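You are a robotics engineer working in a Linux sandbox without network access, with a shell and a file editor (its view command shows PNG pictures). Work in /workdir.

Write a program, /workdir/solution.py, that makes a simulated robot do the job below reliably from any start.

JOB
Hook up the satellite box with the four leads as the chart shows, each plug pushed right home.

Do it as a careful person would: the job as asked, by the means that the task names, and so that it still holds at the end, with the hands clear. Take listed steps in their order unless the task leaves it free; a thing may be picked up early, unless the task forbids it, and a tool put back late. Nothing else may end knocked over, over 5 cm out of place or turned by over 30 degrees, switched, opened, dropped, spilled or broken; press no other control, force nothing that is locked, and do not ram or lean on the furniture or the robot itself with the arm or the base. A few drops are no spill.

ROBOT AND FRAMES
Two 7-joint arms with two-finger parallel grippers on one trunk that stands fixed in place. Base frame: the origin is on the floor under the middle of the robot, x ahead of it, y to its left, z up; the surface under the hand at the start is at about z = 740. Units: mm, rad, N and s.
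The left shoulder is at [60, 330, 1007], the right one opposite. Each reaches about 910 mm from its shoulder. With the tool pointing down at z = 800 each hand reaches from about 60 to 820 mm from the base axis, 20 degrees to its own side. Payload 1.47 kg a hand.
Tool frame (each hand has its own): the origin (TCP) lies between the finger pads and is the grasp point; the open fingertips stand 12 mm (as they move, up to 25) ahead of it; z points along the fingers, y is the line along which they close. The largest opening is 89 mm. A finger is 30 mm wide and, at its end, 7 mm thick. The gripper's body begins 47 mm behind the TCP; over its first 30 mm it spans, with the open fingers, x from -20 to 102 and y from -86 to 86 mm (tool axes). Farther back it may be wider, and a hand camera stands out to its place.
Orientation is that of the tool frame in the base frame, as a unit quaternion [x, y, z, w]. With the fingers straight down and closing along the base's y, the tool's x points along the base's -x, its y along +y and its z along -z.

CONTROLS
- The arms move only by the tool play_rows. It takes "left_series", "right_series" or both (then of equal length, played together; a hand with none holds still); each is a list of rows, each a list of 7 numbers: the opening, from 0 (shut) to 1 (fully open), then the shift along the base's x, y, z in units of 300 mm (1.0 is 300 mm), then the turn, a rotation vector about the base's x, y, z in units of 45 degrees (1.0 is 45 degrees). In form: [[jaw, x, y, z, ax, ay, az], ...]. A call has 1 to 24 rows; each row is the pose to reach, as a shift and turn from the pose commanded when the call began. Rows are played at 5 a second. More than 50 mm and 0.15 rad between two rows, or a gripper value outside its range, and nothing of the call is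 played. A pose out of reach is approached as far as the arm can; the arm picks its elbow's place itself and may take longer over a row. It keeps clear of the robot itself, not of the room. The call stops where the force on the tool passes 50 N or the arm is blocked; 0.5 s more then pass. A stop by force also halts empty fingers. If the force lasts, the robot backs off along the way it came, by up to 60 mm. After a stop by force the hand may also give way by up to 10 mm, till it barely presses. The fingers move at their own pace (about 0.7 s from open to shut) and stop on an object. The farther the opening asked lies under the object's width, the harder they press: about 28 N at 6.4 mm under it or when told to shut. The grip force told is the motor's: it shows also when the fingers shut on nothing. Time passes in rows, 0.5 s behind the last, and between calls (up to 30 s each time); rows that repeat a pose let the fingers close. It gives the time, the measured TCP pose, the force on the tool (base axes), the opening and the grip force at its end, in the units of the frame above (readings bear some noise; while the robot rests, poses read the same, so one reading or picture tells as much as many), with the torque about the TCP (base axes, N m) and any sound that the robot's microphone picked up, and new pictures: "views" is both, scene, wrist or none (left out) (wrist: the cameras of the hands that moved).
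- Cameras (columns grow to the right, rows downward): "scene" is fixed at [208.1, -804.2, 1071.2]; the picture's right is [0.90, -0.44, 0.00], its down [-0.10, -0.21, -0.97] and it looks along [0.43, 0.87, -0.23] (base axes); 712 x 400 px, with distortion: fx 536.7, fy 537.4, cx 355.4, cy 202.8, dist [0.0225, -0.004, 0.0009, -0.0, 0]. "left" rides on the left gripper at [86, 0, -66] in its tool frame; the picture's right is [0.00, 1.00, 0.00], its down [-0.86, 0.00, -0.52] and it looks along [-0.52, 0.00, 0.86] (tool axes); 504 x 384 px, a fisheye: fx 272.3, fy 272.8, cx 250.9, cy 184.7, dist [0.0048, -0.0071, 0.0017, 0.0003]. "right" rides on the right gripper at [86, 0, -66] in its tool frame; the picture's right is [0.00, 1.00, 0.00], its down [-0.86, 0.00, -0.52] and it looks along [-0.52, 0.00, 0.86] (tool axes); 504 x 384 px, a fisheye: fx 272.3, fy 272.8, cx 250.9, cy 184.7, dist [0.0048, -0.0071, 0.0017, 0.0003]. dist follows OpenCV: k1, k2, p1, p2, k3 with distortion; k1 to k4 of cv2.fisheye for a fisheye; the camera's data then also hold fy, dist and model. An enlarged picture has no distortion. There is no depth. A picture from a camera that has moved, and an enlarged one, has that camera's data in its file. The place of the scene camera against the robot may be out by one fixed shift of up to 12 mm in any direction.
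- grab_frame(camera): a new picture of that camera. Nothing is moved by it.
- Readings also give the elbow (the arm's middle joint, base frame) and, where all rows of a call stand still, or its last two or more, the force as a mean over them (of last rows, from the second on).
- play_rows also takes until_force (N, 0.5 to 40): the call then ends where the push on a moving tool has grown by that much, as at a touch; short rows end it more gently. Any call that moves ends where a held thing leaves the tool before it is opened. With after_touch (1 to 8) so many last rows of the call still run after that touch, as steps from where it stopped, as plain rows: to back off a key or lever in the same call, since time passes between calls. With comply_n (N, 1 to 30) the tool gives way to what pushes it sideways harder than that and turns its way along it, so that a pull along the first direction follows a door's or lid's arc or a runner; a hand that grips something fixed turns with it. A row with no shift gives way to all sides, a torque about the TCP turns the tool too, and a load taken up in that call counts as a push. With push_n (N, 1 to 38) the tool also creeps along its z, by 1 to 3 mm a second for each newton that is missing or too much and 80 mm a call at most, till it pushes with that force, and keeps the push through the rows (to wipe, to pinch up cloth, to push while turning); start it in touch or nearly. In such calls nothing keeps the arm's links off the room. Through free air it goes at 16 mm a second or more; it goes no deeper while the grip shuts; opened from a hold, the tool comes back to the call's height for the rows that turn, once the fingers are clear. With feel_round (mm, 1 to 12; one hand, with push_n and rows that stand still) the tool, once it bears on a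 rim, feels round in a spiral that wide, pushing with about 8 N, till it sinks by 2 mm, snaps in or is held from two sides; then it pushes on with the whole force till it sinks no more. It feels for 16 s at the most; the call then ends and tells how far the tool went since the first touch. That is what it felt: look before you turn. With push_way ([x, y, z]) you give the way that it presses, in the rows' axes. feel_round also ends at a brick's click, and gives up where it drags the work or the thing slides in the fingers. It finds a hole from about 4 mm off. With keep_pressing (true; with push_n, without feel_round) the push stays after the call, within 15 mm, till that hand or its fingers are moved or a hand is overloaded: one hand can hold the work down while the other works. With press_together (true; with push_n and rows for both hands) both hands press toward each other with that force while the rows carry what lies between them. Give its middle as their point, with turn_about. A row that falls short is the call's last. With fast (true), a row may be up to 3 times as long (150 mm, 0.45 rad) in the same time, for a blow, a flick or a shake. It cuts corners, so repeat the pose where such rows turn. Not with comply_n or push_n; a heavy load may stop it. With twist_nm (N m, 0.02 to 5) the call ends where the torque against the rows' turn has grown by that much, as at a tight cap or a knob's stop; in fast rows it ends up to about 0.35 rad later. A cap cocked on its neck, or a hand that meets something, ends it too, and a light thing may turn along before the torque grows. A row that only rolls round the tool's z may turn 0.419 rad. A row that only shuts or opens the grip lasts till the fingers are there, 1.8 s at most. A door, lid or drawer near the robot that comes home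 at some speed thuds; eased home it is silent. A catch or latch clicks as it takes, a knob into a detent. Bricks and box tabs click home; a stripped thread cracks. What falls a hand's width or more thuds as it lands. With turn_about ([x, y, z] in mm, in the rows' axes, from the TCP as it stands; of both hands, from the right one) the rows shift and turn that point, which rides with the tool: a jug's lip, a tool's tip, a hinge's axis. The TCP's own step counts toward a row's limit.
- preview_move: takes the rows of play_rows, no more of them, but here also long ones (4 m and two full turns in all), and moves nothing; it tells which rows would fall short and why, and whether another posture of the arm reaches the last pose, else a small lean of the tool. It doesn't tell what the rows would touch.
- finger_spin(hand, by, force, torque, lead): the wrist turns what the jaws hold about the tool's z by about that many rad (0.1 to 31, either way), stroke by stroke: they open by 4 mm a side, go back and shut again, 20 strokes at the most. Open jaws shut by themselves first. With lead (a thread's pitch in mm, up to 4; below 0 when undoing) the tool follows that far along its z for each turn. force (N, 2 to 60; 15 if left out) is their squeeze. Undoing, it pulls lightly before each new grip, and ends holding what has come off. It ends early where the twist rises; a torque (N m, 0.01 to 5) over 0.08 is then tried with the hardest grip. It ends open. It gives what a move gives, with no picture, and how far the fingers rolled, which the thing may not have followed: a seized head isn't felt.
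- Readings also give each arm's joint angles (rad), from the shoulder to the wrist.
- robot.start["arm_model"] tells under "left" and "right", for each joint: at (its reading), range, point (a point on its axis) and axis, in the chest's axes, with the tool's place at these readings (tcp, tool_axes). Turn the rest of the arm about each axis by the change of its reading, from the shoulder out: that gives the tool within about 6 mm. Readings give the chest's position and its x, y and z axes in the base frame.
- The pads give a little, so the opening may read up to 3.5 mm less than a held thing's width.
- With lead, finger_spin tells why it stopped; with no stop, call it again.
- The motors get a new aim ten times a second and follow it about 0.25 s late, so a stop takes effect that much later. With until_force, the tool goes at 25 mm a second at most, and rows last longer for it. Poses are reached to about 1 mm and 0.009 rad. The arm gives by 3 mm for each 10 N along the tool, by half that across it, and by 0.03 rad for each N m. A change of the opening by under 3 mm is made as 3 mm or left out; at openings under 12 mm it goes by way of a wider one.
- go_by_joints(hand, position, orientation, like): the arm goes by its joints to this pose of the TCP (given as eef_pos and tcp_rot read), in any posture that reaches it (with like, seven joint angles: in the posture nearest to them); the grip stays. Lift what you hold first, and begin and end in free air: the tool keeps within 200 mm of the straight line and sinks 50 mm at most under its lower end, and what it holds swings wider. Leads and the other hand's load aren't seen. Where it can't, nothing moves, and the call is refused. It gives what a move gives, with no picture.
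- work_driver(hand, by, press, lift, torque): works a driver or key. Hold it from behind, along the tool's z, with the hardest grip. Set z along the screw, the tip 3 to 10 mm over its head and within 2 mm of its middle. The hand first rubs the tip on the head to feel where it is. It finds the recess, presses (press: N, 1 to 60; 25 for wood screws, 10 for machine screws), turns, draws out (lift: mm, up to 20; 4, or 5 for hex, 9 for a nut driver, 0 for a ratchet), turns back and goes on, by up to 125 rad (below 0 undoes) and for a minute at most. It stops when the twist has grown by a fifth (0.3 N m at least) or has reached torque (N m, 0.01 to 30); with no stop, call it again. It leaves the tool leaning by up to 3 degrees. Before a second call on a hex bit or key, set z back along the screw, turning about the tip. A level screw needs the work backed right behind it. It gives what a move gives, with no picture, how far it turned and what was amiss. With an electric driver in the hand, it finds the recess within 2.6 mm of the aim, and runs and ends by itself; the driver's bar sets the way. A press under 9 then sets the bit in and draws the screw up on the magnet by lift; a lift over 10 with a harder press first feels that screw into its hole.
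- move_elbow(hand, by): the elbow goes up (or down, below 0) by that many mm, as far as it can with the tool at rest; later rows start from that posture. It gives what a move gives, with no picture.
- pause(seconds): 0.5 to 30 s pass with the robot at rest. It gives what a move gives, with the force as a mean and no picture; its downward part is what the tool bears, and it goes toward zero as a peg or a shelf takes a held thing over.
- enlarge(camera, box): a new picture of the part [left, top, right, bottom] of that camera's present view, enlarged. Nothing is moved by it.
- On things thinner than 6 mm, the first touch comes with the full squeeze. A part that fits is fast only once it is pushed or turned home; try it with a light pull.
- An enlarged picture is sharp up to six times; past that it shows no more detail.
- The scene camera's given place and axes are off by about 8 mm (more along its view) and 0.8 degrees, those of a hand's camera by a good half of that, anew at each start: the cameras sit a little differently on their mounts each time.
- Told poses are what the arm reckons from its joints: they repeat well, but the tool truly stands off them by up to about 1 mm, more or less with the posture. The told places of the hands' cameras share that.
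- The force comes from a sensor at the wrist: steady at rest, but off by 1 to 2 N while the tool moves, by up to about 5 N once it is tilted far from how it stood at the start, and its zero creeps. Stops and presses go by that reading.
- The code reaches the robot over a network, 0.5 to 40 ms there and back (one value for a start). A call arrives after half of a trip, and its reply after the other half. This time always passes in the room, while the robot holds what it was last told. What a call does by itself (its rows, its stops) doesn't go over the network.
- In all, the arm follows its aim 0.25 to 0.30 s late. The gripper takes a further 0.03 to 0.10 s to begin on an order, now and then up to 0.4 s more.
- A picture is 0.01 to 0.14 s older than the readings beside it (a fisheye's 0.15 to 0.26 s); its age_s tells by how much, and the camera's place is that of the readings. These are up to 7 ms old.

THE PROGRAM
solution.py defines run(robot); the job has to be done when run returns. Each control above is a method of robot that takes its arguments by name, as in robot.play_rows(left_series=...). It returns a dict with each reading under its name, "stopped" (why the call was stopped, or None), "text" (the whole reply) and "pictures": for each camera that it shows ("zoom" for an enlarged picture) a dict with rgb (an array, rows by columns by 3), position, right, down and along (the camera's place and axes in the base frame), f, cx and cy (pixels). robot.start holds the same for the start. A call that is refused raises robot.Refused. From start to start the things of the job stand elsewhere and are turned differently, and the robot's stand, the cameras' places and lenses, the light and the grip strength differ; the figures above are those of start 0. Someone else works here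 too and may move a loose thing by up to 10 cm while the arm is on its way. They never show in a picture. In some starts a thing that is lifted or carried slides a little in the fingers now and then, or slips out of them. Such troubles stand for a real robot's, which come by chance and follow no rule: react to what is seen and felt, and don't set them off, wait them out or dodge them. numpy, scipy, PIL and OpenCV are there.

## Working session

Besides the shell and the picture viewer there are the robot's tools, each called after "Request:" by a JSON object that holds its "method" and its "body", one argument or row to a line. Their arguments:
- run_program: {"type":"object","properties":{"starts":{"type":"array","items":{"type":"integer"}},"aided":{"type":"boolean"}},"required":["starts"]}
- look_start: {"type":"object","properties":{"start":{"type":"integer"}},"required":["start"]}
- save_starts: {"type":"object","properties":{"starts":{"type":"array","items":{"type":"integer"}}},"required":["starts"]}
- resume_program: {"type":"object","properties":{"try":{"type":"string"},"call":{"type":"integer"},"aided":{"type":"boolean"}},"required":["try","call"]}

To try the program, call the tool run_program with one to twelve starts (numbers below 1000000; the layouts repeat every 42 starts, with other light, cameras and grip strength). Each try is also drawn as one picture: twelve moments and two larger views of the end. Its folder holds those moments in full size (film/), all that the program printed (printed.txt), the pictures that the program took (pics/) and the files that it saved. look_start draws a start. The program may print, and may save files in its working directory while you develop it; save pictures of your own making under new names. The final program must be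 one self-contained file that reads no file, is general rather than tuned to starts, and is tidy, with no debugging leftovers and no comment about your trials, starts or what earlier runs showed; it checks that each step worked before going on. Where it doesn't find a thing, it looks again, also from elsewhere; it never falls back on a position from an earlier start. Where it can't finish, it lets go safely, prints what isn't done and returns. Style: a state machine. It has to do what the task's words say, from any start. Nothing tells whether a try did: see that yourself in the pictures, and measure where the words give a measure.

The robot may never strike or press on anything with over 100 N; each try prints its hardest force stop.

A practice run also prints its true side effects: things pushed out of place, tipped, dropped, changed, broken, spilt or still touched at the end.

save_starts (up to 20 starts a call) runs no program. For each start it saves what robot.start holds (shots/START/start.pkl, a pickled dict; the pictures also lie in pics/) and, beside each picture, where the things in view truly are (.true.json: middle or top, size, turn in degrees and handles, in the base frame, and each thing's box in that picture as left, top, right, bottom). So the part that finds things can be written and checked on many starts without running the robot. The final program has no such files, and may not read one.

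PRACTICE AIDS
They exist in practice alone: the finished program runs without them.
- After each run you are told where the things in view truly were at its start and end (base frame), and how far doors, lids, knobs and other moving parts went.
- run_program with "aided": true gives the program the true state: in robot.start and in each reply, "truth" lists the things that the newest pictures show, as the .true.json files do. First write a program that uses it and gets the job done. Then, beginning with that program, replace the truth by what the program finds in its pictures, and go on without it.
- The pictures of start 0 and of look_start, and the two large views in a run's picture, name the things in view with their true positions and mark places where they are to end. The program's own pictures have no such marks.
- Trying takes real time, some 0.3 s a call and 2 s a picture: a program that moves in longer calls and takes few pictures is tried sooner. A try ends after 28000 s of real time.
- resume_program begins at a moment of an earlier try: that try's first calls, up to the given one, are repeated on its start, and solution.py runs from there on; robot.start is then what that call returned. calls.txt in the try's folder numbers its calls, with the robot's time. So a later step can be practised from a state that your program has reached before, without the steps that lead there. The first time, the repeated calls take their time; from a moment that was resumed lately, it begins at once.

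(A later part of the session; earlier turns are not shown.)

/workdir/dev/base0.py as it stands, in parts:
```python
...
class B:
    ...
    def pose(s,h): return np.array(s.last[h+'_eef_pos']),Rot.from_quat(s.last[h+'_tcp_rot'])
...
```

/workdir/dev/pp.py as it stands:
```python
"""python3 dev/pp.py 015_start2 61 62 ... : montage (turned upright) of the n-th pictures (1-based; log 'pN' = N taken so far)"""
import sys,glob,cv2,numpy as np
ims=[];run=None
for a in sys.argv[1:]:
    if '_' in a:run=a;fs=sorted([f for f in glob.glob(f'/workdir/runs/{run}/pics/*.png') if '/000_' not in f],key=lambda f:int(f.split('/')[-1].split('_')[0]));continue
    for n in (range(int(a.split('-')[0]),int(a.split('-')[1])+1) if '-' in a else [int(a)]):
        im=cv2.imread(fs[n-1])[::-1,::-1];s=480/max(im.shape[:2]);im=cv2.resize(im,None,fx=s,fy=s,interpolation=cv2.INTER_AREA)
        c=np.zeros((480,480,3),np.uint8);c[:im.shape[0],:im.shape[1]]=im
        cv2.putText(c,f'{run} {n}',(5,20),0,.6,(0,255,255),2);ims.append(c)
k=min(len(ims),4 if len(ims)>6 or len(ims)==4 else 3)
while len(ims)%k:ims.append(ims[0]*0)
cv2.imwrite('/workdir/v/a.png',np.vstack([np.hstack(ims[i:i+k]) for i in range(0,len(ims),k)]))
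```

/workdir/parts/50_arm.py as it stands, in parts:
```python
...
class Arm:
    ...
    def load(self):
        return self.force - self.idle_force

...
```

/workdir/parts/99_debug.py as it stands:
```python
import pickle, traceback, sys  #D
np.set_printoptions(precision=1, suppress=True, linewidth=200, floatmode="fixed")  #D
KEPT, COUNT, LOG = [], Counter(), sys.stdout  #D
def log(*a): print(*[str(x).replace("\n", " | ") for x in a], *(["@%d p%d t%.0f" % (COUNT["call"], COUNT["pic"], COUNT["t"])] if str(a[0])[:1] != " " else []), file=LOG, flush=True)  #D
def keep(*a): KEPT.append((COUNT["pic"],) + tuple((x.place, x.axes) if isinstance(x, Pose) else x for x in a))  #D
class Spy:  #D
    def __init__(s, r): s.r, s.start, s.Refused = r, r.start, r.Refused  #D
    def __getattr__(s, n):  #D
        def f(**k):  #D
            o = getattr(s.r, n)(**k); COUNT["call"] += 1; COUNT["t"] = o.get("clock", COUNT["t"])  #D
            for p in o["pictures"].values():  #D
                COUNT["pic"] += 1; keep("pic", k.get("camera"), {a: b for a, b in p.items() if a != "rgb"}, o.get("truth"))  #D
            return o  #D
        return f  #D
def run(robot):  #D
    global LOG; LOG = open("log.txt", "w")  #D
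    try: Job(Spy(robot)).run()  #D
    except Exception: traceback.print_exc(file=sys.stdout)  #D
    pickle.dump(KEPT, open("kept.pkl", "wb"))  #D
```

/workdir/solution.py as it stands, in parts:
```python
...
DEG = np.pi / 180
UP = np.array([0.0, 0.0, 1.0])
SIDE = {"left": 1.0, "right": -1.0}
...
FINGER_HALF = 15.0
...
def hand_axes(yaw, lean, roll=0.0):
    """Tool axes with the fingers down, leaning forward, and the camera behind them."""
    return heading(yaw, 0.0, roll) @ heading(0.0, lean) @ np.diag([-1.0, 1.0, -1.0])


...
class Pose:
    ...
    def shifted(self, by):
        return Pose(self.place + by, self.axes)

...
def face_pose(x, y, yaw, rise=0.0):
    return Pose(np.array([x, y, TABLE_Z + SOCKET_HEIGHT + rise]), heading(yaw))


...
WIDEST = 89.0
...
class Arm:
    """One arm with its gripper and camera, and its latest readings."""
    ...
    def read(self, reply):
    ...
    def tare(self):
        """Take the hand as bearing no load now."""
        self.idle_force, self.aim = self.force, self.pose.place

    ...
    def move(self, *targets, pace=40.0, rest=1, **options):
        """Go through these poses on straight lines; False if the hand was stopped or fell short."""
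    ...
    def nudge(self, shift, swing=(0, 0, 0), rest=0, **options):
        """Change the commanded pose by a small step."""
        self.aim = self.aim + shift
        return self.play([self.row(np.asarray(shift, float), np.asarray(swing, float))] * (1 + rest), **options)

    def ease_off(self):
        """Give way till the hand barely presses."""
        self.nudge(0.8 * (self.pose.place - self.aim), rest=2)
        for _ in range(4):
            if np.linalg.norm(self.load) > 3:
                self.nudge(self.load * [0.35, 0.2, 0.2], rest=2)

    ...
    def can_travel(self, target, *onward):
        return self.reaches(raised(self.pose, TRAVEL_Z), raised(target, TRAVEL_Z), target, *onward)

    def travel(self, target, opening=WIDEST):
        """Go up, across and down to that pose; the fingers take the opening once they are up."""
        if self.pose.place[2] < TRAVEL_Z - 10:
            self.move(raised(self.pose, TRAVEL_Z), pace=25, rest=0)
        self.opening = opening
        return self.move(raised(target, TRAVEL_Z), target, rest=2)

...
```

View /workdir/v/a.png

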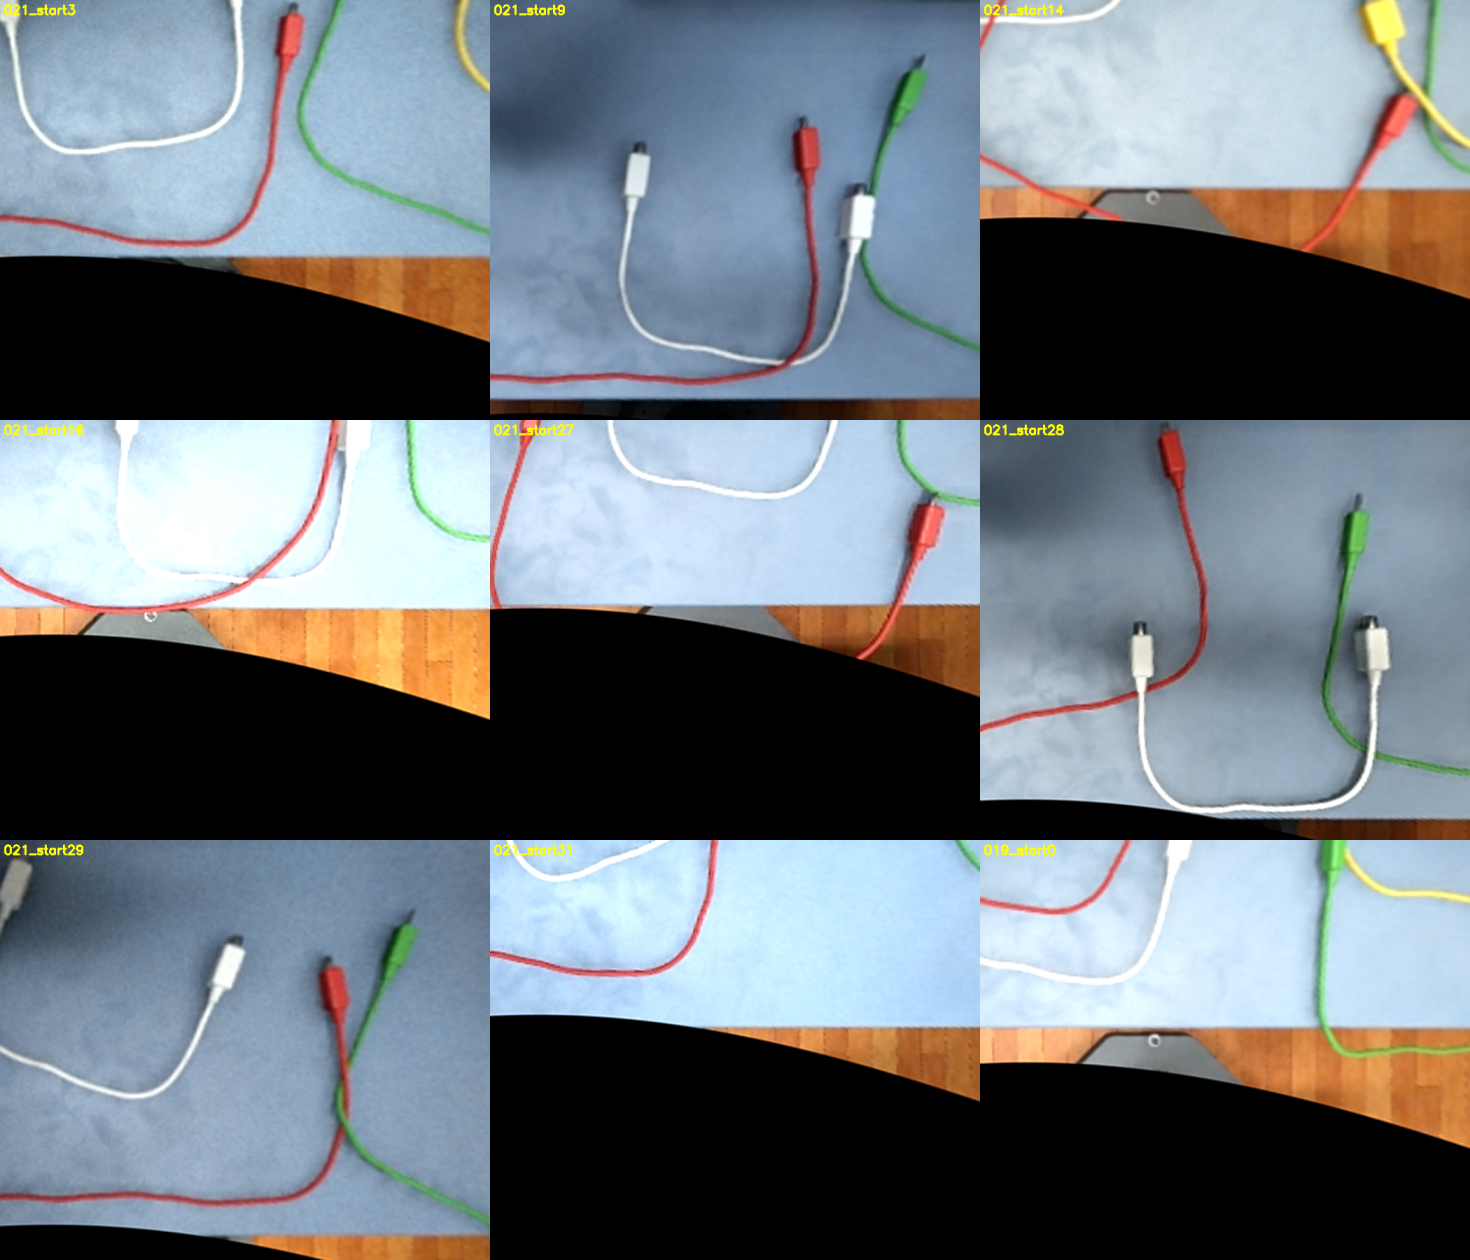

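```bash
cd /workdir && grep -h "   hold" runs/021_*/log.txt | head -50; awk '/^BRACE.*box/{p=1;n++} /^CHECK/{p=0} p&&(n==1||n==3||n==4)' runs/021_start9/log.txt | cut -c1-170; echo; awk '/^BRACE.*white.*box/{p=1;n++} /^CHECK/{p=0} p&&n==1' runs/021_start14/log.txt | cut -c1-170
```

```text
   hold [-5.4  2.4  0.9] [ 5.7  2.3 19.7]
   hold [-5.3 -2.4  1.1] [ 7.1 -1.1 17.6]
   hold [-6.5  1.2  1.5] [ 7.2  1.8 20.3]
   hold [-6.3 -1.9  0.6] [ 5.6 -1.3 18.3]
   hold [-5.5  0.9  2.1] [ 6.9  1.7 20.1]
   hold [-5.1 -2.0  0.2] [ 7.5 -1.6 19.5]
   hold [-5.0  0.1  2.3] [ 6.6  1.4 20.7]
   hold [-6.3 -2.4  1.1] [4.7 0.4 9.0]
   hold [-7.3  0.6  3.0] [ 7.2 -0.8 18.2]
   hold [-6.2 -2.5  1.2] [ 6.6 -1.6 19.9]
   hold [-5.9 -2.1  1.8] [ 7.4 -1.8 19.6]
   hold [-6.0  0.6  2.9] [ 8.7  1.5 21.1]
   hold [-9.0 -0.0  2.7] [ 5.9  0.5 15.1]
   hold [-6.7  1.2  3.1] [ 8.8  1.8 21.1]
   hold [-7.8 -1.1  2.5] [ 7.1  0.6 14.9]
   hold [-6.0  2.7  0.7] [ 6.7  1.3 24.4]
   hold [-5.1  0.3  0.7] [ 7.0 -1.3 21.1]
   hold [-4.7  0.4  0.9] [ 5.4 -1.4 19.4]
   hold [-4.7  3.2  1.6] [ 5.0  1.1 25.1]
   hold [-5.1  0.5  0.9] [ 5.4 -1.6 19.0]
   hold [-3.5  0.8  1.1] [ 5.2  1.4 20.9]
   hold [-4.2  0.7  1.8] [ 6.0 -0.6 20.0]
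   hold [-3.2 -0.2  2.0] [ 5.9  1.4 23.7]
   hold [-4.6  0.7  1.6] [ 6.3  1.7 20.8]
   hold [-5.9 -0.6  1.4] [ 5.6 -1.1 18.5]
   hold [-5.0  0.1  2.4] [ 7.3  1.5 20.7]
   hold [-5.7 -0.3  1.6] [ 6.4 -1.4 20.4]
   hold [-5.2 -1.3  1.0] [ 6.6 -1.6 17.7]
   hold [-5.4  2.4  1.4] [ 8.9  1.6 19.9]
   hold [-7.1  1.6  1.0] [ 6.6  1.5 20.0]
   hold [-7.0 -0.1  0.8] [ 6.9  0.1 19.6]
   hold [-6.2 -2.5  2.4] [ 7.2 -1.9 19.4]
   hold [-6.0  1.9  1.3] [-1.0 -0.6  2.6]
   hold [-6.7 -0.8  2.1] [ 9.2 -1.6 22.6]
   hold [-4.4  2.0  2.4] [-0.9  0.2  2.8]
   hold [-6.4  1.5  3.0] [ 5.3 -0.4 21.4]
   hold [-4.5  1.5  0.8] [ 5.4  0.3 25.7]
   hold [-4.7  3.2  0.2] [ 0.1 -0.2  9.0]
   hold [-5.8 -0.4  1.9] [ 4.7 -1.6 25.9]
BRACE ('yellow', ('box', 'VIDEO')) @127 p31 t164
   ! left stopped in row 1 (left hand): the force on the tool changed by as much as was asked; the c None [607.0 183.1 835.2] [-1.3 -0.4  0.9] []
    down [-0.6  1.7  6.9] [2.5 0.8 6.7]
    down [-1.5  3.1  6.1] [4.2 3.0 9.9]
    down [-3.1  5.7  3.2] [ 3.8  5.3 12.4]
    down [-4.8  2.7  0.3] [ 3.3  2.6 13.0]
    down [-5.1  2.2  0.2] [ 5.1  1.7 16.4]
    down [-5.1  1.2  0.9] [ 6.5  1.7 19.5]
    down [-5.4  2.4  0.2] [ 8.4  1.4 21.9]
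   ! left stopped in row 1 (left hand): the held thing left the tool; the commanded pose is now the  None [600.6 184.5 829.3] [-1.6 -1.3  2.5] []
    down [-6.0  1.9  1.3] [-1.0 -0.6  2.6]
   hold [-6.0  1.9  1.3] [-1.0 -0.6  2.6]
   ! left stopped in row 1 (left hand): the force on the tool changed by as much as was asked; the c None [570.6 186.1 837.2] [-2.0 -1.3  0.9] []
    down [-1.1  2.2 12.0] [2.2 2.0 6.5]
    down [-2.3  4.1 10.2] [2.5 4.6 9.6]
    down [-5.6  2.8  3.4] [1.7 4.6 8.4]
    down [-6.2 -0.1  1.6] [2.3 0.9 9.9]
    down [-6.2 -0.2  1.7] [ 3.7 -0.6 14.1]
    down [-6.5 -0.6  1.8] [ 6.4 -1.0 17.9]
    down [-6.6 -0.9  2.2] [ 7.2 -1.0 21.2]
    down [-6.7 -0.8  2.1] [ 9.2 -1.6 22.6]
   hold [-6.7 -0.8  2.1] [ 9.2 -1.6 22.6]
PUSH ('yellow', ('box', 'VIDEO')) @150 p31 t197
       [ 3.3  0.0 -0.2] [-9.7  0.4  0.1]
       [2.0 0.1 0.1] [-4.3 -0.5  0.9]
       [ 1.8 -0.0 -0.2] [-5.1 -0.5  1.1]
       [ 2.5 -0.0  0.0] [-6.9 -1.3  1.8]
       [2.5 0.1 0.0] [-5.8  0.2 -0.5]
       [ 2.9 -0.1  0.0] [-9.1 -1.2  2.6]
       [ 2.9 -0.0  0.1] [-8.7 -0.9  1.1]
       [ 3.1  0.3 -0.1] [-10.2  -0.7   1.5]
       [ 3.4  0.2 -0.1] [-12.7  -1.9   2.7]
       [ 3.4  0.3 -0.0] [-10.6  -0.0  -0.3]
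       [ 3.4  0.2 -0.1] [-13.6  -1.1   1.1]
       [ 4.3 -0.2 -0.1] [-13.1  -0.6   0.8]
       [5.2 0.0 0.0] [-16.7  -1.5   2.7]
       [5.2 0.0 0.0] [-19.8  -1.5   4.1]
       [ 5.3  0.1 -0.0] [-18.7  -0.8   1.9]
       [ 9.9 -0.3 -0.1] [-15.2  -0.1  -0.1]
       [ 9.9 -0.3 -0.1] [-17.5  -0.5  -0.0]
       [11.0 -0.2 -0.2] [-20.0  -1.3   0.7]
       [11.0 -0.2 -0.2] [-20.0  -1.3   0.7]
       [11.0 -0.2 -0.2] [-20.0  -1.3   0.7]
   PUSHED yellow ('box', 'VIDEO') True [11.0 -0.2 -0.2] [-20.0  -1.1   0.7]
RELEASE ('yellow', ('box', 'VIDEO')) @167 p31 t217
BRACE ('green', ('box', 'AUDIO')) @357 p57 t459
   ! left stopped in row 1 (left hand): the force on the tool changed by as much as was asked; the c None [609.3 233.8 835.0] [-0.8 -1.0  0.3] []
    down [0.3 1.9 7.2] [2.2 0.9 6.5]
    down [-0.3  3.9  5.7] [ 4.1  3.0 10.0]
    down [-3.4  5.6  1.2] [ 3.5  5.1 11.1]
    down [-4.1  1.1  1.0] [ 2.0  0.7 14.5]
    down [-4.1  2.0  0.4] [ 3.1  0.4 18.0]
    down [-4.3  2.2  0.4] [ 4.1  0.3 21.5]
    down [-4.4  2.0  0.6] [ 5.5  0.7 23.2]
    down [-4.5  1.5  0.8] [ 5.4  0.3 25.7]
   hold [-4.5  1.5  0.8] [ 5.4  0.3 25.7]
PUSH ('green', ('box', 'AUDIO')) @368 p57 t477
       [ 8.6 -0.2 -0.3] [-10.8  -0.9   1.4]
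       [ 8.8 -0.2 -0.2] [-3.6 -0.5  1.5]
       [ 8.8 -0.2 -0.2] [-8.1 -1.7  3.3]
       [ 8.8 -0.3 -0.2] [-7.0 -1.0  1.2]
       [ 8.9 -0.2 -0.3] [-10.9  -2.2   2.8]
       [ 8.9 -0.1 -0.3] [-9.7 -1.0  1.8]
       [ 8.8 -0.2 -0.3] [-8.5 -0.2  0.0]
       [ 9.0 -0.1 -0.4] [-11.4  -1.4   1.3]
       [ 9.6  0.0 -0.3] [-14.9  -2.1   2.8]
       [ 9.6  0.1 -0.2] [-13.6  -0.5   0.5]
       [10.0  0.1 -0.3] [-17.2  -1.4   2.0]
       [10.5 -0.2 -0.4] [-19.9  -2.7   3.3]
       [10.6 -0.2 -0.4] [-18.3  -1.1   0.9]
       [11.0 -0.0 -0.3] [-21.5  -1.9   2.4]
       [13.7 -0.6 -0.4] [-20.3  -1.4   1.4]
       [13.7 -0.6 -0.4] [-23.1  -1.8   1.3]
       [17.4 -1.1 -0.4] [-19.8  -1.4  -0.3]
       [17.4 -1.1 -0.4] [-19.8  -1.4  -0.3]
       [17.4 -1.1 -0.4] [-19.8  -1.4  -0.3]
   PUSHED green ('box', 'AUDIO') True [17.4 -1.1 -0.4] [-19.8  -1.2  -0.3]
RELEASE ('green', ('box', 'AUDIO')) @384 p57 t496
BRACE ('green', ('box', 'AUDIO')) @400 p58 t518
   ! left stopped in row 1 (left hand): the force on the tool changed by as much as was asked; the c None [610.0 232.7 835.1] [-1.1 -1.5  1.4] []
    down [0.3 1.4 6.8] [2.7 1.0 6.2]
    down [-0.6  3.6  5.5] [4.0 3.0 9.2]
    down [-3.6  5.5  1.2] [ 2.9  5.1 11.0]
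    down [-4.0  1.9  1.3] [ 2.9  1.4 13.7]
    down [-3.9  1.3  0.9] [ 3.3  1.2 18.0]
    down [-4.0  3.1  0.4] [ 4.5  1.0 20.7]
   ! left stopped in row 1 (left hand): the held thing left the tool; the commanded pose is now the  None [604.6 235.7 829.2] [-1.4 -1.6  2.1] []
    down [-4.5  2.7  1.3] [-1.4 -0.4  2.7]
    down [-4.7  3.2  0.2] [ 0.1 -0.2  9.0]
   hold [-4.7  3.2  0.2] [ 0.1 -0.2  9.0]
   ! left stopped in row 1 (left hand): the force on the tool changed by as much as was asked; the c None [573.3 236.3 836.6] [-1.6 -1.6  0.7] []
    down [-0.8  2.8 11.5] [2.0 2.0 7.0]
    down [-2.5  5.0  8.6] [2.1 4.5 9.3]
    down [-5.2  2.9  3.3] [1.4 3.8 7.1]
    down [-5.6 -0.2  2.1] [ 2.0  1.2 11.3]
    down [-5.7  0.1  1.8] [ 3.5 -0.8 15.5]
    down [-5.6 -0.6  2.0] [ 4.0 -1.6 20.6]
    down [-5.7 -0.4  1.9] [ 5.3 -1.2 23.7]
    down [-5.8 -0.4  1.9] [ 4.7 -1.6 25.9]
   hold [-5.8 -0.4  1.9] [ 4.7 -1.6 25.9]
PUSH ('green', ('box', 'AUDIO')) @423 p58 t550
       [13.2  0.2 -0.5] [-0.1 -0.6  0.3]
       [13.0  0.0 -0.7] [-3.5 -0.9  1.5]
       [13.1  0.1 -0.7] [-6.8 -2.2  2.9]
       [13.1  0.1 -0.6] [-7.2 -1.5  1.5]
       [13.1  0.0 -0.6] [-5.5 -0.2  0.3]
       [13.1  0.1 -0.7] [-8.4 -1.3  1.7]
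       [13.1  0.1 -0.6] [-9.9 -1.2  2.2]
       [13.1  0.0 -0.7] [-8.7 -0.5  0.2]
       [13.1  0.1 -0.8] [-11.5  -1.6   1.7]
       [13.1  0.1 -0.8] [-11.6  -1.6   1.7]
       [13.2  0.2 -0.9] [-14.4  -1.2   2.6]
       [13.3  0.0 -0.8] [-13.3  -0.4   0.8]
       [13.3  0.2 -0.8] [-17.8  -1.3   2.6]
       [14.2  0.3 -0.9] [-20.8  -1.9   3.5]
       [14.3  0.4 -0.9] [-23.4  -1.7   2.9]
       [18.0 -0.3 -1.8] [-18.8  -0.8  -0.8]
    shove 12
       [28.7 -1.7 -3.5] [-20.5  -2.7  -1.6]
   PUSHED green ('box', 'AUDIO') False [28.7 -1.7 -3.5] [-20.5  -2.9  -1.6]
RELEASE ('green', ('box', 'AUDIO')) @439 p58 t569

BRACE ('white', ('box', 'DISH IN')) @199 p38 t266
   ! right stopped in row 1 (right hand): the force on the tool passed its limit at 50 N (the reading None [766.4 -15.3 834.8] [0.1 0.2 0.8] []
    down [-0.1 -1.1  7.7] [ 1.9 -0.3  4.6]
    down [-0.8 -2.0  7.4] [ 2.6 -1.5  7.5]
    down [-1.0 -3.7  6.5] [ 3.7 -3.0  9.9]
    down [-2.0 -5.3  4.9] [ 4.3 -5.0 12.1]
    down [-5.0 -0.6  1.5] [ 3.7 -2.9 11.9]
    down [-5.0 -2.4  1.2] [ 5.1 -1.2 13.3]
    down [-5.1 -2.5  1.2] [ 4.4 -2.3 16.3]
    down [-5.3 -2.4  1.1] [ 7.1 -1.1 17.6]
   hold [-5.3 -2.4  1.1] [ 7.1 -1.1 17.6]
PUSH ('white', ('box', 'DISH IN')) @210 p38 t283
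       [ 1.9 -0.1  0.1] [-9.4  0.4  0.7]
       [ 1.9 -0.0  0.4] [-2.8 -0.1  0.7]
       [ 2.0 -0.1  0.1] [-6.8  1.3  2.4]
       [ 2.1 -0.1  0.1] [-7.0  1.4  2.5]
       [ 2.1 -0.1  0.1] [-4.6 -0.5  0.2]
       [ 2.1 -0.1  0.1] [-8.9  1.0  2.3]
       [ 2.1 -0.1  0.1] [-9.0  1.1  2.3]
       [ 2.1 -0.1  0.1] [-5.9 -0.1 -0.4]
       [ 2.2 -0.0  0.1] [-8.3 -0.1  0.5]
       [ 2.9 -0.0  0.2] [-10.9   1.3   2.0]
       [ 2.9 -0.0  0.2] [-10.7   1.0   1.5]
       [ 3.2 -0.1  0.3] [-12.7   0.9   2.1]
       [ 3.7 -0.2  0.2] [-14.9   1.7   2.9]
       [ 3.6 -0.3  0.1] [-12.5   0.7   0.6]
       [ 3.7 -0.2  0.2] [-15.4   0.8   1.4]
       [ 4.4 -0.0  0.4] [-17.6   1.6   2.1]
       [7.9 0.0 0.4] [-14.5   0.6  -0.3]
       [8.4 0.0 0.4] [-16.3   0.3   0.4]
       [8.4 0.0 0.3] [-19.8   1.3   1.8]
       [11.7  1.0  0.2] [-17.8   1.5   0.9]
       [11.7  1.0  0.2] [-17.8   1.5   0.9]
       [11.7  1.0  0.2] [-17.8   1.5   0.9]
   PUSHED white ('box', 'DISH IN') True [11.7  1.0  0.2] [-17.8   1.6   0.9]
RELEASE ('white', ('box', 'DISH IN')) @229 p38 t306
   ! left stopped in row 1 (right hand): the held thing left the tool; the commanded pose is now the None [659.0 182.4 800.0] [ 0.4  0.1 -0.5] []
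```

```bash
cd /workdir && cat runs/021_start14/printed.txt | head -20 | cut -c1-300; grep -h -i "hardest" runs/02*/printed.txt | head -20; sed -n 198,203p runs/021_start14/calls.txt | cut -c1-400; cat > dev/gaps.py <<'E'
"""true seat errors at each SEAT look (aided runs)"""
import sys,glob,re,pickle,numpy as np
for d in sorted(glob.glob(f'/workdir/runs/{sys.argv[1]}_start*')):
    kept=pickle.load(open(d+'/kept.pkl','rb'));pics={k[0]:k for k in kept if k[1]=='pic'}
    if d.endswith('16'):
        for t in pics[max(pics)-12][4]:
            if 'lead' not in t['name']: print({a:b for a,b in t.items() if a!='box'})
E
python3 dev/gaps.py 021 | cut -c1-300; grep -h "SEAT" runs/021_start16/log.txt
```

```text
198 264.4 s play_rows
199 265.6 s play_rows
200 265.6 s preview_move
201 269.6 s play_rows
202 271.2 s play_rows
203 272.4 s play_rows
{'name': 'red plug', 'centre': [670.0, 317.0, 776.0], 'size': [13.0, 13.0, 50.0], 'yaw': -90.0, 'tilt': 90, 'foot_top_z': [769.0, 783.0]}
{'name': 'red plug', 'centre': [671.0, 35.0, 775.0], 'size': [13.0, 13.0, 50.0], 'yaw': -88.0, 'tilt': 91, 'foot_top_z': [768.0, 783.0]}
{'name': 'white plug', 'centre': [669.0, 263.0, 776.0], 'size': [15.0, 15.0, 49.0], 'yaw': -90.0, 'tilt': 90, 'foot_top_z': [768.0, 784.0]}
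{'name': 'white plug', 'centre': [667.0, 129.0, 776.0], 'size': [15.0, 15.0, 49.0], 'yaw': -84.0, 'tilt': 91, 'foot_top_z': [767.0, 784.0]}
{'name': 'yellow plug', 'centre': [676.0, -111.0, 776.0], 'size': [21.0, 12.0, 49.0], 'yaw': -89.0, 'tilt': 91, 'foot_top_z': [769.0, 782.0]}
{'name': 'yellow plug', 'centre': [687.0, -227.0, 776.0], 'size': [21.0, 12.0, 49.0], 'yaw': -90.0, 'tilt': 90, 'foot_top_z': [770.0, 782.0]}
{'name': 'green plug', 'centre': [677.0, -61.0, 776.0], 'size': [12.0, 12.0, 54.0], 'yaw': -88.0, 'tilt': 90, 'foot_top_z': [770.0, 782.0]}
{'name': 'green plug', 'centre': [763.0, -422.0, 776.0], 'size': [12.0, 12.0, 54.0], 'yaw': -118.0, 'tilt': 90, 'foot_top_z': [770.0, 782.0]}
{'name': 'satellite box', 'centre': [763.0, 12.0, 772.0], 'size': [300.0, 150.0, 64.0], 'yaw': -88.0, 'tilt': 0, 'foot_top_z': [740.0, 804.0]}
{'name': 'hook-up chart', 'centre': [948.0, 63.0, 909.0], 'size': [420.0, 170.0, 337.0], 'yaw': -91.0, 'tilt': 0, 'foot_top_z': [740.0, 1077.0]}
{'name': 'portable television', 'centre': [784.0, -258.0, 835.0], 'size': [170.0, 163.0, 190.0], 'yaw': -91.0, 'tilt': 0, 'foot_top_z': [740.0, 930.0]}
   SEAT ('box', 'VIDEO') 0.1 0.92 [-0.1  0.6 -0.0]
   SEAT ('television', 'VIDEO') 0.0 0.9 [-0.0  0.0 -0.0]
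   SEAT ('outlet', 'DISH') -0.2 0.96 [ 0.2 -0.0  0.0]
   SEAT ('box', 'POWER') -0.1 0.9 [ 0.1 -0.1 -0.0]
   SEAT ('box', 'AUDIO') 0.3 0.9 [-0.3  0.4 -0.0]
   SEAT ('speaker', 'INPUT') 0.1 0.94 [-0.1  0.1 -0.0]
   SEAT ('outlet', 'POWER') -0.1 0.91 [ 0.1  0.3 -0.0]
   SEAT ('box', 'DISH IN') 1.0 0.97 [-1.0 -1.2  0.0]
   SEAT ('box', 'DISH IN') 0.9 0.97 [-0.9 -0.5  0.0]
   SEAT ('box', 'DISH IN') 1.2 0.97 [-1.2 -0.9  0.0]
   SEAT ('outlet', 'POWER') -0.0 0.91 [ 0.0  0.0 -0.0]
   SEAT ('box', 'POWER') 0.0 0.95 [-0.0  0.1 -0.0]
   SEAT ('outlet', 'DISH') -0.1 0.97 [0.1 0.1 0.0]
   SEAT ('box', 'DISH IN') 1.2 0.97 [-1.2 -0.9  0.0]
   SEAT ('box', 'VIDEO') 0.6 0.9 [-0.6  0.8 -0.0]
   SEAT ('television', 'VIDEO') 0.2 0.92 [-0.2  0.0 -0.0]
   SEAT ('box', 'AUDIO') 0.3 0.91 [-0.3  0.1 -0.0]
   SEAT ('speaker', 'INPUT') -0.0 0.93 [ 0.0  0.0 -0.1]
```

```bash
cd /workdir && cat dev/x1.py dev/build.sh dev/final.sh; cat dev/rep.py; grep -n "fix\|^BRACE" runs/021_start9/log.txt
```

```text
import numpy as np
np.set_printoptions(precision=1,suppress=True)
H='right'
def run(robot):
    def show(r,t=''):print(t,np.array(r[H+'_eef_pos'])-p0,np.array(r.get(H+'_mean force',r[H+'_force'])),r[H+'_ft_torque'],r.get('heard'),r.get('stopped'));return r
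    def n(d,k=3,**o):return show(robot.play_rows(**{H+'_series':[[0,*[x/300 for x in d],0,0,0]]*k},**o),d)
    p0=np.array(robot.start[H+'_eef_pos']);show(robot.start)
    MODE
# dev build keeps lines marked #D; final.sh strips them
cd /workdir; cat parts/*.py > ${1:-solution.py}
cd /workdir; cat parts/*.py | grep -v '#D$' > solution.py; python3 -m py_compile solution.py
"""python3 dev/rep.py 014 [-v]: compact story of each try"""
import sys,glob,re,pickle,numpy as np
AB={'SURVEY':'S','CALIBRATE':'K','CHOOSE':'','MEASURE':'','INSPECT':'i','CLEAR':'[CLEAR]','GRASP':'g','CARRY':'c','ALIGN':'a','ENTER':'e','PUSH':'p','BRACE':'','WITHDRAW':'w','RELEASE':'','CHECK':'','PUT_DOWN':'[DOWN]','VERIFY':' V','FINISH':' F'}
for run in sorted([r for a in sys.argv[1:] if a[0]!='-' for r in glob.glob('/workdir/runs/'+a+('' if 'start' in a else '_*'))],key=lambda s:(s[:17],int(s.split('start')[1]))):
    s='';notes=[];first={};last={};name=None
    for l in open(run+'/log.txt'):
        w=l.split()
        if len(w)<2:continue
        if l[0]!=' ':
            s+=AB.get(w[0],w[0]);st=w[0];t=w[-1];p=w[-2]
            if w[0]=='MEASURE':q=l.split("'");s+=' '+q[1][0].upper()+q[3][0]+':'
        elif w[0]=='hold':s+='H'
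        elif w[0]=='shove':s+='>'
        elif w[0]=='PUSHED':s+='*' if 'True' in l else '[MISS]' if 'MISS' in l else '[NOSNAP]'
        elif w[0]=='SEAT':
            g,sh=[float(x) for x in l.split(')')[1].split()[:2]]
            if not -.8<g<.7 or sh<.6:s+=f'[gap{g} {sh}]'
        elif w[0]=='face':name=w[1]
        elif w[0]=='socket':
            v=np.array([float(x) for x in re.findall(r'-?\d+\.\d+',l.split('mid')[1])]);first.setdefault(name,v);last[name]=v
        elif w[0]=='untwist':s+='U' if 'Refused' not in l else '[Urefused]'
        elif w[0]=='!' and ':' in s and not(st=='BRACE' and 'as was asked' in l):s+='!';notes.append(p+l.rstrip()[:200])
        elif w[0]=='reach?':s+='?';notes.append(p+l.rstrip().replace('hand would fall short','').replace(' (1 is at the shoulder)','')[:130])
        elif w[0]=='search' and 'K' in s:s+='[search]'
        elif w[0]=='held':
            v=np.array([float(x) for x in re.findall(r'-?\d+\.\d+',l)])
            if v[0]<.8 or abs(v[1:4]).max()>2 or abs(v[4:]).max()>4:s+='~';notes.append(p+l.rstrip())
    print(run.split('/')[-1],t,s.replace('igcaep','.').replace('igcaeHp','H').replace('SK ',''),' slid',*[f'{n[0]}{np.linalg.norm((last[n]-first[n])[:2]):.0f}' for n in sorted(first) if n!='outlet'],open(run+'/printed.txt').read()[-600:].strip())
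    if '-v' in sys.argv:
        for n in notes[:8]:print('     ',n)
12:   fix [ 3.4  1.2  8.1 -0.4  0.3  0.0 -0.2] [522.1 107.2 775.9]
16:   fix [ 0.2 -1.1  7.4  0.1  0.2 -0.3  0.0] [522.9 106.6 776.5]
53:BRACE ('yellow', ('television', 'VIDEO')) @74 p23 t101
102:BRACE ('yellow', ('box', 'VIDEO')) @127 p31 t164
190:BRACE ('white', ('outlet', 'DISH')) @222 p40 t286
232:BRACE ('white', ('box', 'DISH IN')) @272 p48 t350
310:BRACE ('green', ('box', 'AUDIO')) @357 p57 t459
350:BRACE ('green', ('box', 'AUDIO')) @400 p58 t518
450:BRACE ('red', ('outlet', 'POWER')) @517 p76 t682
502:BRACE ('green', ('speaker', 'INPUT')) @577 p84 t760
```

```bash
cd /workdir && cat > dev/x2.py <<'E'
def run(robot):
    L, R = Arm.__new__(Arm), Arm.__new__(Arm)
    for a, h in ((L, "left"), (R, "right")):
        a.robot, a.hand, a.side, a.sounds = robot, h, SIDE[h], set(); a.read(robot.start); a.tare()
    L.opening, R.opening = WIDEST, 0.0
    R.idle_force = np.zeros(3); R.aim = R.pose.place + [5, 0, 0]; R.ease_off()
    face = face_pose(522.9, 106.6, 0)
    for off, lean, back in CONFIGS:
        axes = hand_axes(0, lean * DEG)
        touch = Pose(face([back * 150, -120 + off, 28]) - axes @ [FINGER_HALF, 0, 12], axes)
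        above = touch.shifted(UP * 25)
        print("config", off, lean, back)
        if not (L.can_travel(above, touch) and L.travel(above) and L.move(touch.shifted(UP * 4), pace=10, rest=2)): continue
        L.tare(); out = []
        for k in range(12):
            if L.load[2] > 30: break
            L.nudge(np.array([-1.0 if L.load[2] > 2 else 0, 0, -3.0]), rest=2); out.append(round(L.load[2]))
        print(out, L.pose.place - touch.place, L.load, L.width)
        x0 = R.pose.place[0]; out = []
        for k in range(22):
            R.nudge(np.r_[2.0, 0.2 * R.load[1:]], rest=2); out.append((round(R.pose.place[0] - x0, 1).item(), round(-R.load[0])))
            if R.load[0] < -33 or R.pose.place[0] - x0 > (11 if (off, lean, back) == CONFIGS[0] else 4): break
        L.read(robot.pause(seconds=0.5)); print(out, L.load)
        R.ease_off(); L.move(L.pose.shifted(UP * 30))
CONFIGS = [(150, 15, 0.6), (120, 15, 0.65), (90, 10, 0.7), (150, 35, 0.4), (190, 15, 0.6)]
E
cat parts/[1-6]*.py parts/99_debug.py dev/x2.py > solution.py
```

```text
(no output)
```

Request:
{"method": "resume_program", "body": {
  "try": "021_start9",
  "call": 127,
  "aided": true
}}

```text
start 9: the program ran to its end; ended at 349 s after 158 calls; force stops 0; side effects: sat yellow lead a is still touched; picture: runs/022_start9/film.png
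truly, at the start (base frame, mm): red lead middle [289.0, 273.0, 743.0]; red plug middle [407.0, 425.0, 746.0], turned -89.0 degrees; red plug middle [413.0, 137.0, 746.0], turned -85.0 degrees; white lead middle [297.0, 191.0, 743.0]; white plug middle [394.0, 257.0, 747.0], turned -98.0 degrees; white plug middle [365.0, 102.0, 747.0], turned -96.0 degrees; yellow lead middle [382.0, -217.0, 743.0]; yellow plug middle [430.0, -112.0, 746.0], turned -69.0 degrees; yellow plug middle [489.0, -261.0, 746.0], turned -69.0 degrees; green lead middle [270.0, -67.0, 738.0]; green plug middle [456.0, 63.0, 746.0], turned -113.0 degrees; green plug middle [322.0, -260.0, 746.0], turned -113.0 degrees; portable television middle [634.0, -163.0, 835.0], turned -95.0 degrees; satellite box middle [598.0, 107.0, 772.0], turned -90.0 degrees; speaker middle [652.0, -340.0, 780.0], turned -100.0 degrees; hook-up chart middle [811.0, 165.0, 909.0], turned -91.0 degrees
truly, at the end (base frame, mm): red lead middle [289.0, 273.0, 743.0]; red plug middle [407.0, 425.0, 746.0], turned -89.0 degrees; red plug middle [413.0, 137.0, 746.0], turned -85.0 degrees; white lead middle [297.0, 191.0, 743.0]; white plug middle [394.0, 257.0, 747.0], turned -98.0 degrees; white plug middle [365.0, 102.0, 747.0], turned -96.0 degrees; yellow lead middle [448.0, -72.0, 760.0]; yellow plug middle [526.0, -19.0, 776.0], turned -89.0 degrees; yellow plug middle [543.0, -123.0, 776.0], turned -95.0 degrees; green lead middle [270.0, -67.0, 738.0]; green plug middle [456.0, 63.0, 746.0], turned -113.0 degrees; green plug middle [322.0, -260.0, 746.0], turned -113.0 degrees; satellite box middle [609.0, 106.0, 772.0], turned -86.0 degrees; hook-up chart middle [811.0, 165.0, 909.0], turned -91.0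 degrees; portable television middle [636.0, -162.0, 835.0], turned -96.0 degrees; speaker middle [652.0, -340.0, 780.0], turned -100.0 degrees
config 150 15 0.6
[0, 5, 9, 13, 17, 21, 26, 30, 34] [-0.4  0.5  0.2] [-3.2 -0.3 34.1] 89.2
[(-0.7, 6), (-0.1, 8), (0.4, 13), (1.2, 14), (1.7, 17), (2.3, 18), (5.9, 18), (7.3, 16), (7.3, 22), (7.4, 23), (9.5, 23), (9.6, 27), (12.8, 24)] [ 2.1  0.3 30.6]
   ! left stopped in row 2 (left hand): the held thing left the tool; the commanded pose is now the  None [617.4 136.8 825.9] [-0.7 -0.8 -0.1] []
config 120 15 0.65
[0, 2, 7, 10, 15, 18, 23, 27, 30] [-0.1 -0.2  0.3] [ 0.3 -0.8 30.5] 89.2
[(-0.1, 4), (0.0, 7), (0.1, 12), (0.3, 15), (0.4, 18), (0.6, 21), (0.6, 22), (0.8, 26), (0.9, 31), (3.6, 27), (5.8, 26)] [ 4.9 -0.1 27.6]
   ! left stopped in row 2 (left hand): the held thing left the tool; the commanded pose is now the  None [624.6 106.7 826.9] [-0.6 -1.0  0.1] []
config 90 10 0.7
[0, 4, 7, 11, 15, 19, 23, 26, 30, 34] [ 0.0 -0.5  0.3] [ 0.8 -0.3 33.8] 89.2
[(0.0, 4), (0.1, 7), (0.2, 11), (0.3, 13), (0.6, 16), (0.8, 21), (0.8, 22), (0.8, 26), (1.0, 30), (1.1, 32), (3.7, 30), (3.8, 33)] [ 3.7  0.5 31.4]
config 150 35 0.4
[0, 4, 8, 14, 19, 23, 28, 33] [-0.5  0.4  0.2] [-0.2 -1.5 32.8] 89.2
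[(-0.1, 5), (0.0, 11), (0.1, 14), (0.3, 18), (0.4, 21), (0.6, 24), (0.8, 26), (4.0, 24), (4.0, 27), (6.4, 27)] [ 4.3  0.1 30.0]
config 190 15 0.6
[0, 4, 7, 11, 16, 20, 25, 29, 33] [0.4 0.7 0.2] [-1.4 -1.2 33.4] 89.2
[(-0.3, 3), (-0.2, 8), (-0.1, 12), (0.0, 14), (0.2, 18), (0.4, 20), (0.6, 25), (2.2, 24), (4.9, 22)] [ 2.0  0.1 31.0]
```

```bash
cd /workdir && awk '/^VERIFY/{p=1} p' runs/021_start27/log.txt | cut -c1-260 | tail -32; echo; grep -B6 -A6 "search outlet" runs/021_start27/log.txt | tail -22 | cut -c1-260; echo;  grep -B6 -A5 "search speaker" runs/021_start31/log.txt | tail -12 | cut -c1-260; sed -n 392,406p runs/021_start9/log.txt | cut -c1-200
```

```text
VERIFY ('white', ('outlet', 'DISH')) @616 p94 t779
   SEAT ('outlet', 'POWER') -0.5 0.9 [ 0.5 -0.1 -0.0]
   reach? [671.3 188.5 869.8] left hand would fall short: row 2, 3 (row 2: joint 3, 7 at its end (1 is at the shoulder); short by 212.0 mm and 0.157 rad; another posture of the arm reaches the last pose)
   reach? [671.0 192.6 869.8] left hand would fall short: row 2, 3 (row 2: joint 3, 7 at its end (1 is at the shoulder); short by 175.0 mm and 0.017 rad; another posture of the arm reaches the last pose)
   reach? [655.5 185.3 864.7] left hand would fall short: row 2, 3 (row 2: joint 3, 7 at its end (1 is at the shoulder); short by 214.0 mm and 0.209 rad; another posture of the arm reaches the last pose)
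   reach? [654.8 192.6 864.7] left hand would fall short: row 2, 3 (row 2: joint 3, 7 at its end (1 is at the shoulder); short by 164.0 mm and 0.105 rad; another posture of the arm reaches the last pose)
   search box 0.6 [698.2 168.4 775.5]
   search box 0.64 [701.7 168.8 774.0]
   search box 0.57 [696.8 169.1 777.3]
   search box 0.6 [698.2 168.1 775.3]
   face box 0.77 0.97
   socket [692.8 193.4 776.1] 11.3 moved [-3.8 -0.9  2.1] mid [771.4 182.6 776.1]
   SEAT ('box', 'POWER') 0.1 0.91 [-0.1  0.1 -0.0]
   SEAT ('outlet', 'DISH') -0.7 0.94 [ 0.7  0.4 -0.0]
   face box 0.74 0.95
   socket [674.5 287.9 775.4] 11.1 moved [ 0.5  0.4 -0.8] mid [771.5 182.6 775.4]
   SEAT ('box', 'DISH IN') 0.5 0.96 [-0.5 -0.1  0.0]
   parked left [ 1.1  0.8 -2.1  2.1  0.7  1.5  1.9]
   face box 0.55 0.82
   socket [719.5  48.9 774.5] 11.2 moved [-1.5 -1.5 -0.8] mid [769.6 181.3 774.7]
   SEAT ('box', 'VIDEO') 0.4 0.92 [-0.4  0.9 -0.0]
   face television 0.92 0.92
   socket [673.9 -61.1 774.5] -1.3 moved [ 0.3 -0.2  0.1] mid [754.7 -92.9 774.2]
   SEAT ('television', 'VIDEO') 0.3 0.9 [-0.3 -0.1 -0.0]
   face box 0.64 0.89
   socket [709.7  98.6 773.9] 11.3 moved [ 0.0  0.6 -0.7] mid [769.6 181.9 773.8]
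   SEAT ('box', 'AUDIO') 0.2 0.88 [-0.2  0.3 -0.0]
   face speaker 0.87 0.85
   socket [ 806.1 -251.6  775.7] -27.3 moved [ 0.2 -0.0  0.0] mid [ 868.3 -283.8  775.7]
   SEAT ('speaker', 'INPUT') 0.6 0.95 [-0.6 -0.5 -0.1]
FINISH ('white', ('outlet', 'DISH')) @653 p106 t833
   parked right [-0.1 -0.6  0.4  2.4  0.2  1.3 -3.0]

   search television 0.96 [673.3 -97.0 780.0]
   search outlet 0.96 [672.8 438.4 776.1]
   search speaker 0.95 [ 802.2 -250.9  776.5]
CALIBRATE None @8 p4 t16
   parked right [ 0.6 -0.6 -0.2  2.4 -0.1  1.3 -2.7]
   calib 0.9 0.075
   calib 0.9 0.074
   fix [ 3.7  2.5 10.7  0.1 -0.2  0.3 -0.1] [684.7 166.9 775.1]
--
   SEAT ('speaker', 'INPUT') 0.5 0.94 [-0.5 -0.5 -0.1]
CHOOSE ('green', ('speaker', 'INPUT')) @482 p74 t621
    [('r', 'o', 526.0, 389.0, -15, 11.5), ('w', 'o', 598.0, 333.0, -40, 6.5)]
MEASURE ('white', ('outlet', 'DISH')) @485 p75 t624
   parked right [-0.1 -0.6  0.3  2.4  0.2  1.3 -3.0]
   face outlet 0.35 1.0
   search outlet 0.96 [684.8 440.7 772.9]
   face outlet 0.77 1.0
   socket [684.9 413.7 775.5] 0.2 moved [-0.2 -0.0  2.5] mid [714.8 440.8 775.5]
INSPECT ('white', ('outlet', 'DISH')) @494 p78 t636
   plug [596.9 334.2 746.3] -42 0.94 29
   reach? [677.7 413.7 799.6] left hand would fall short: row 2, 3, 4 (row 2: joint 7 at its end (1 is at the shoulder); short by 7.0 mm and 0.105 rad; another posture of the arm reaches the last pose)
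   reach? [681.3 413.7 798.2] left hand would fall short: row 2, 3, 4 (row 2: joint 7 at its end (1 is at the shoulder); short by 5.0 mm and 0.07 rad; another posture of the arm reaches the last pose)

   SEAT ('outlet', 'POWER') -0.8 0.91 [ 0.8  0.0 -0.0]
CHOOSE ('red', ('outlet', 'POWER')) @535 p72 t698
    [('g', 's', 637.0, -428.0, -10, 2.5)]
MEASURE ('green', ('speaker', 'INPUT')) @538 p73 t700
   parked left [ 1.0 -1.0 -0.8  2.3 -0.6  1.6 -2.7]
   face speaker 0.18 0.33
   search speaker 0.98 [ 716.8 -418.8  773.3]
   face speaker 0.95 0.86
   socket [ 712.8 -415.9  775.9] -6.5 moved [-4.0  2.9  2.6] mid [ 782.4 -423.8  776.0]
INSPECT ('green', ('speaker', 'INPUT')) @547 p76 t714
   plug [ 638.2 -426.3  745.2] -7 0.99 26
GRASP ('green', ('speaker', 'INPUT')) @551 p77 t716
RELEASE ('green', ('box', 'AUDIO')) @439 p58 t569
CHECK ('green', ('box', 'AUDIO')) @442 p58 t573
   parked left [-1.6 -0.7  0.8  2.3  0.5  1.4  2.2]
   face box 0.44 0.86
   search box 0.54 [536.1  56.0 775.6]
   parked right [-2.0  0.9  2.4  2.4 -0.6  1.5 -2.5]
   search box 0.63 [538.1 103.4 772.3]
   search box 0.55 [530.5 106.8 776.9]
   ! left None None [352.5 278.3 916.2] [-0.9 -0.9 -0.8] ["left hand out of reach, approached as far as the arm can: row 3 (row 3: the arm would meet the robot's body; short by 10.0 mm and 0.0 rad)"]
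   search box 0.58 [530.1 104.1 776.7]
   parked left [-0.8 -0.4  0.3  2.3  0.1  1.3  2.5]
   face box 0.6 0.85
   socket [538.2  33.9 776.8] 3.3 moved [-3.8  0.3  4.5] mid [609.0 108.0 776.6]
   SEAT ('box', 'AUDIO') 0.2 0.9 [-0.2  0.4 -0.0]
CHOOSE ('green', ('box', 'AUDIO')) @461 p64 t618
```

```bash
cd /workdir && python3 dev/pp.py 021_start9 1 2 && python3 - <<'E'
import cv2,glob
f=sorted([f for f in glob.glob('/workdir/runs/021_start9/pics/*.png') if '/000_' not in f],key=lambda f:int(f.split('/')[-1].split('_')[0]))[0]
im=cv2.imread(f)[::-1,::-1]
cv2.imwrite('/workdir/v/a.png',cv2.resize(im,None,fx=1.8,fy=1.8,interpolation=cv2.INTER_CUBIC))
E
```

```text
(no output)
```

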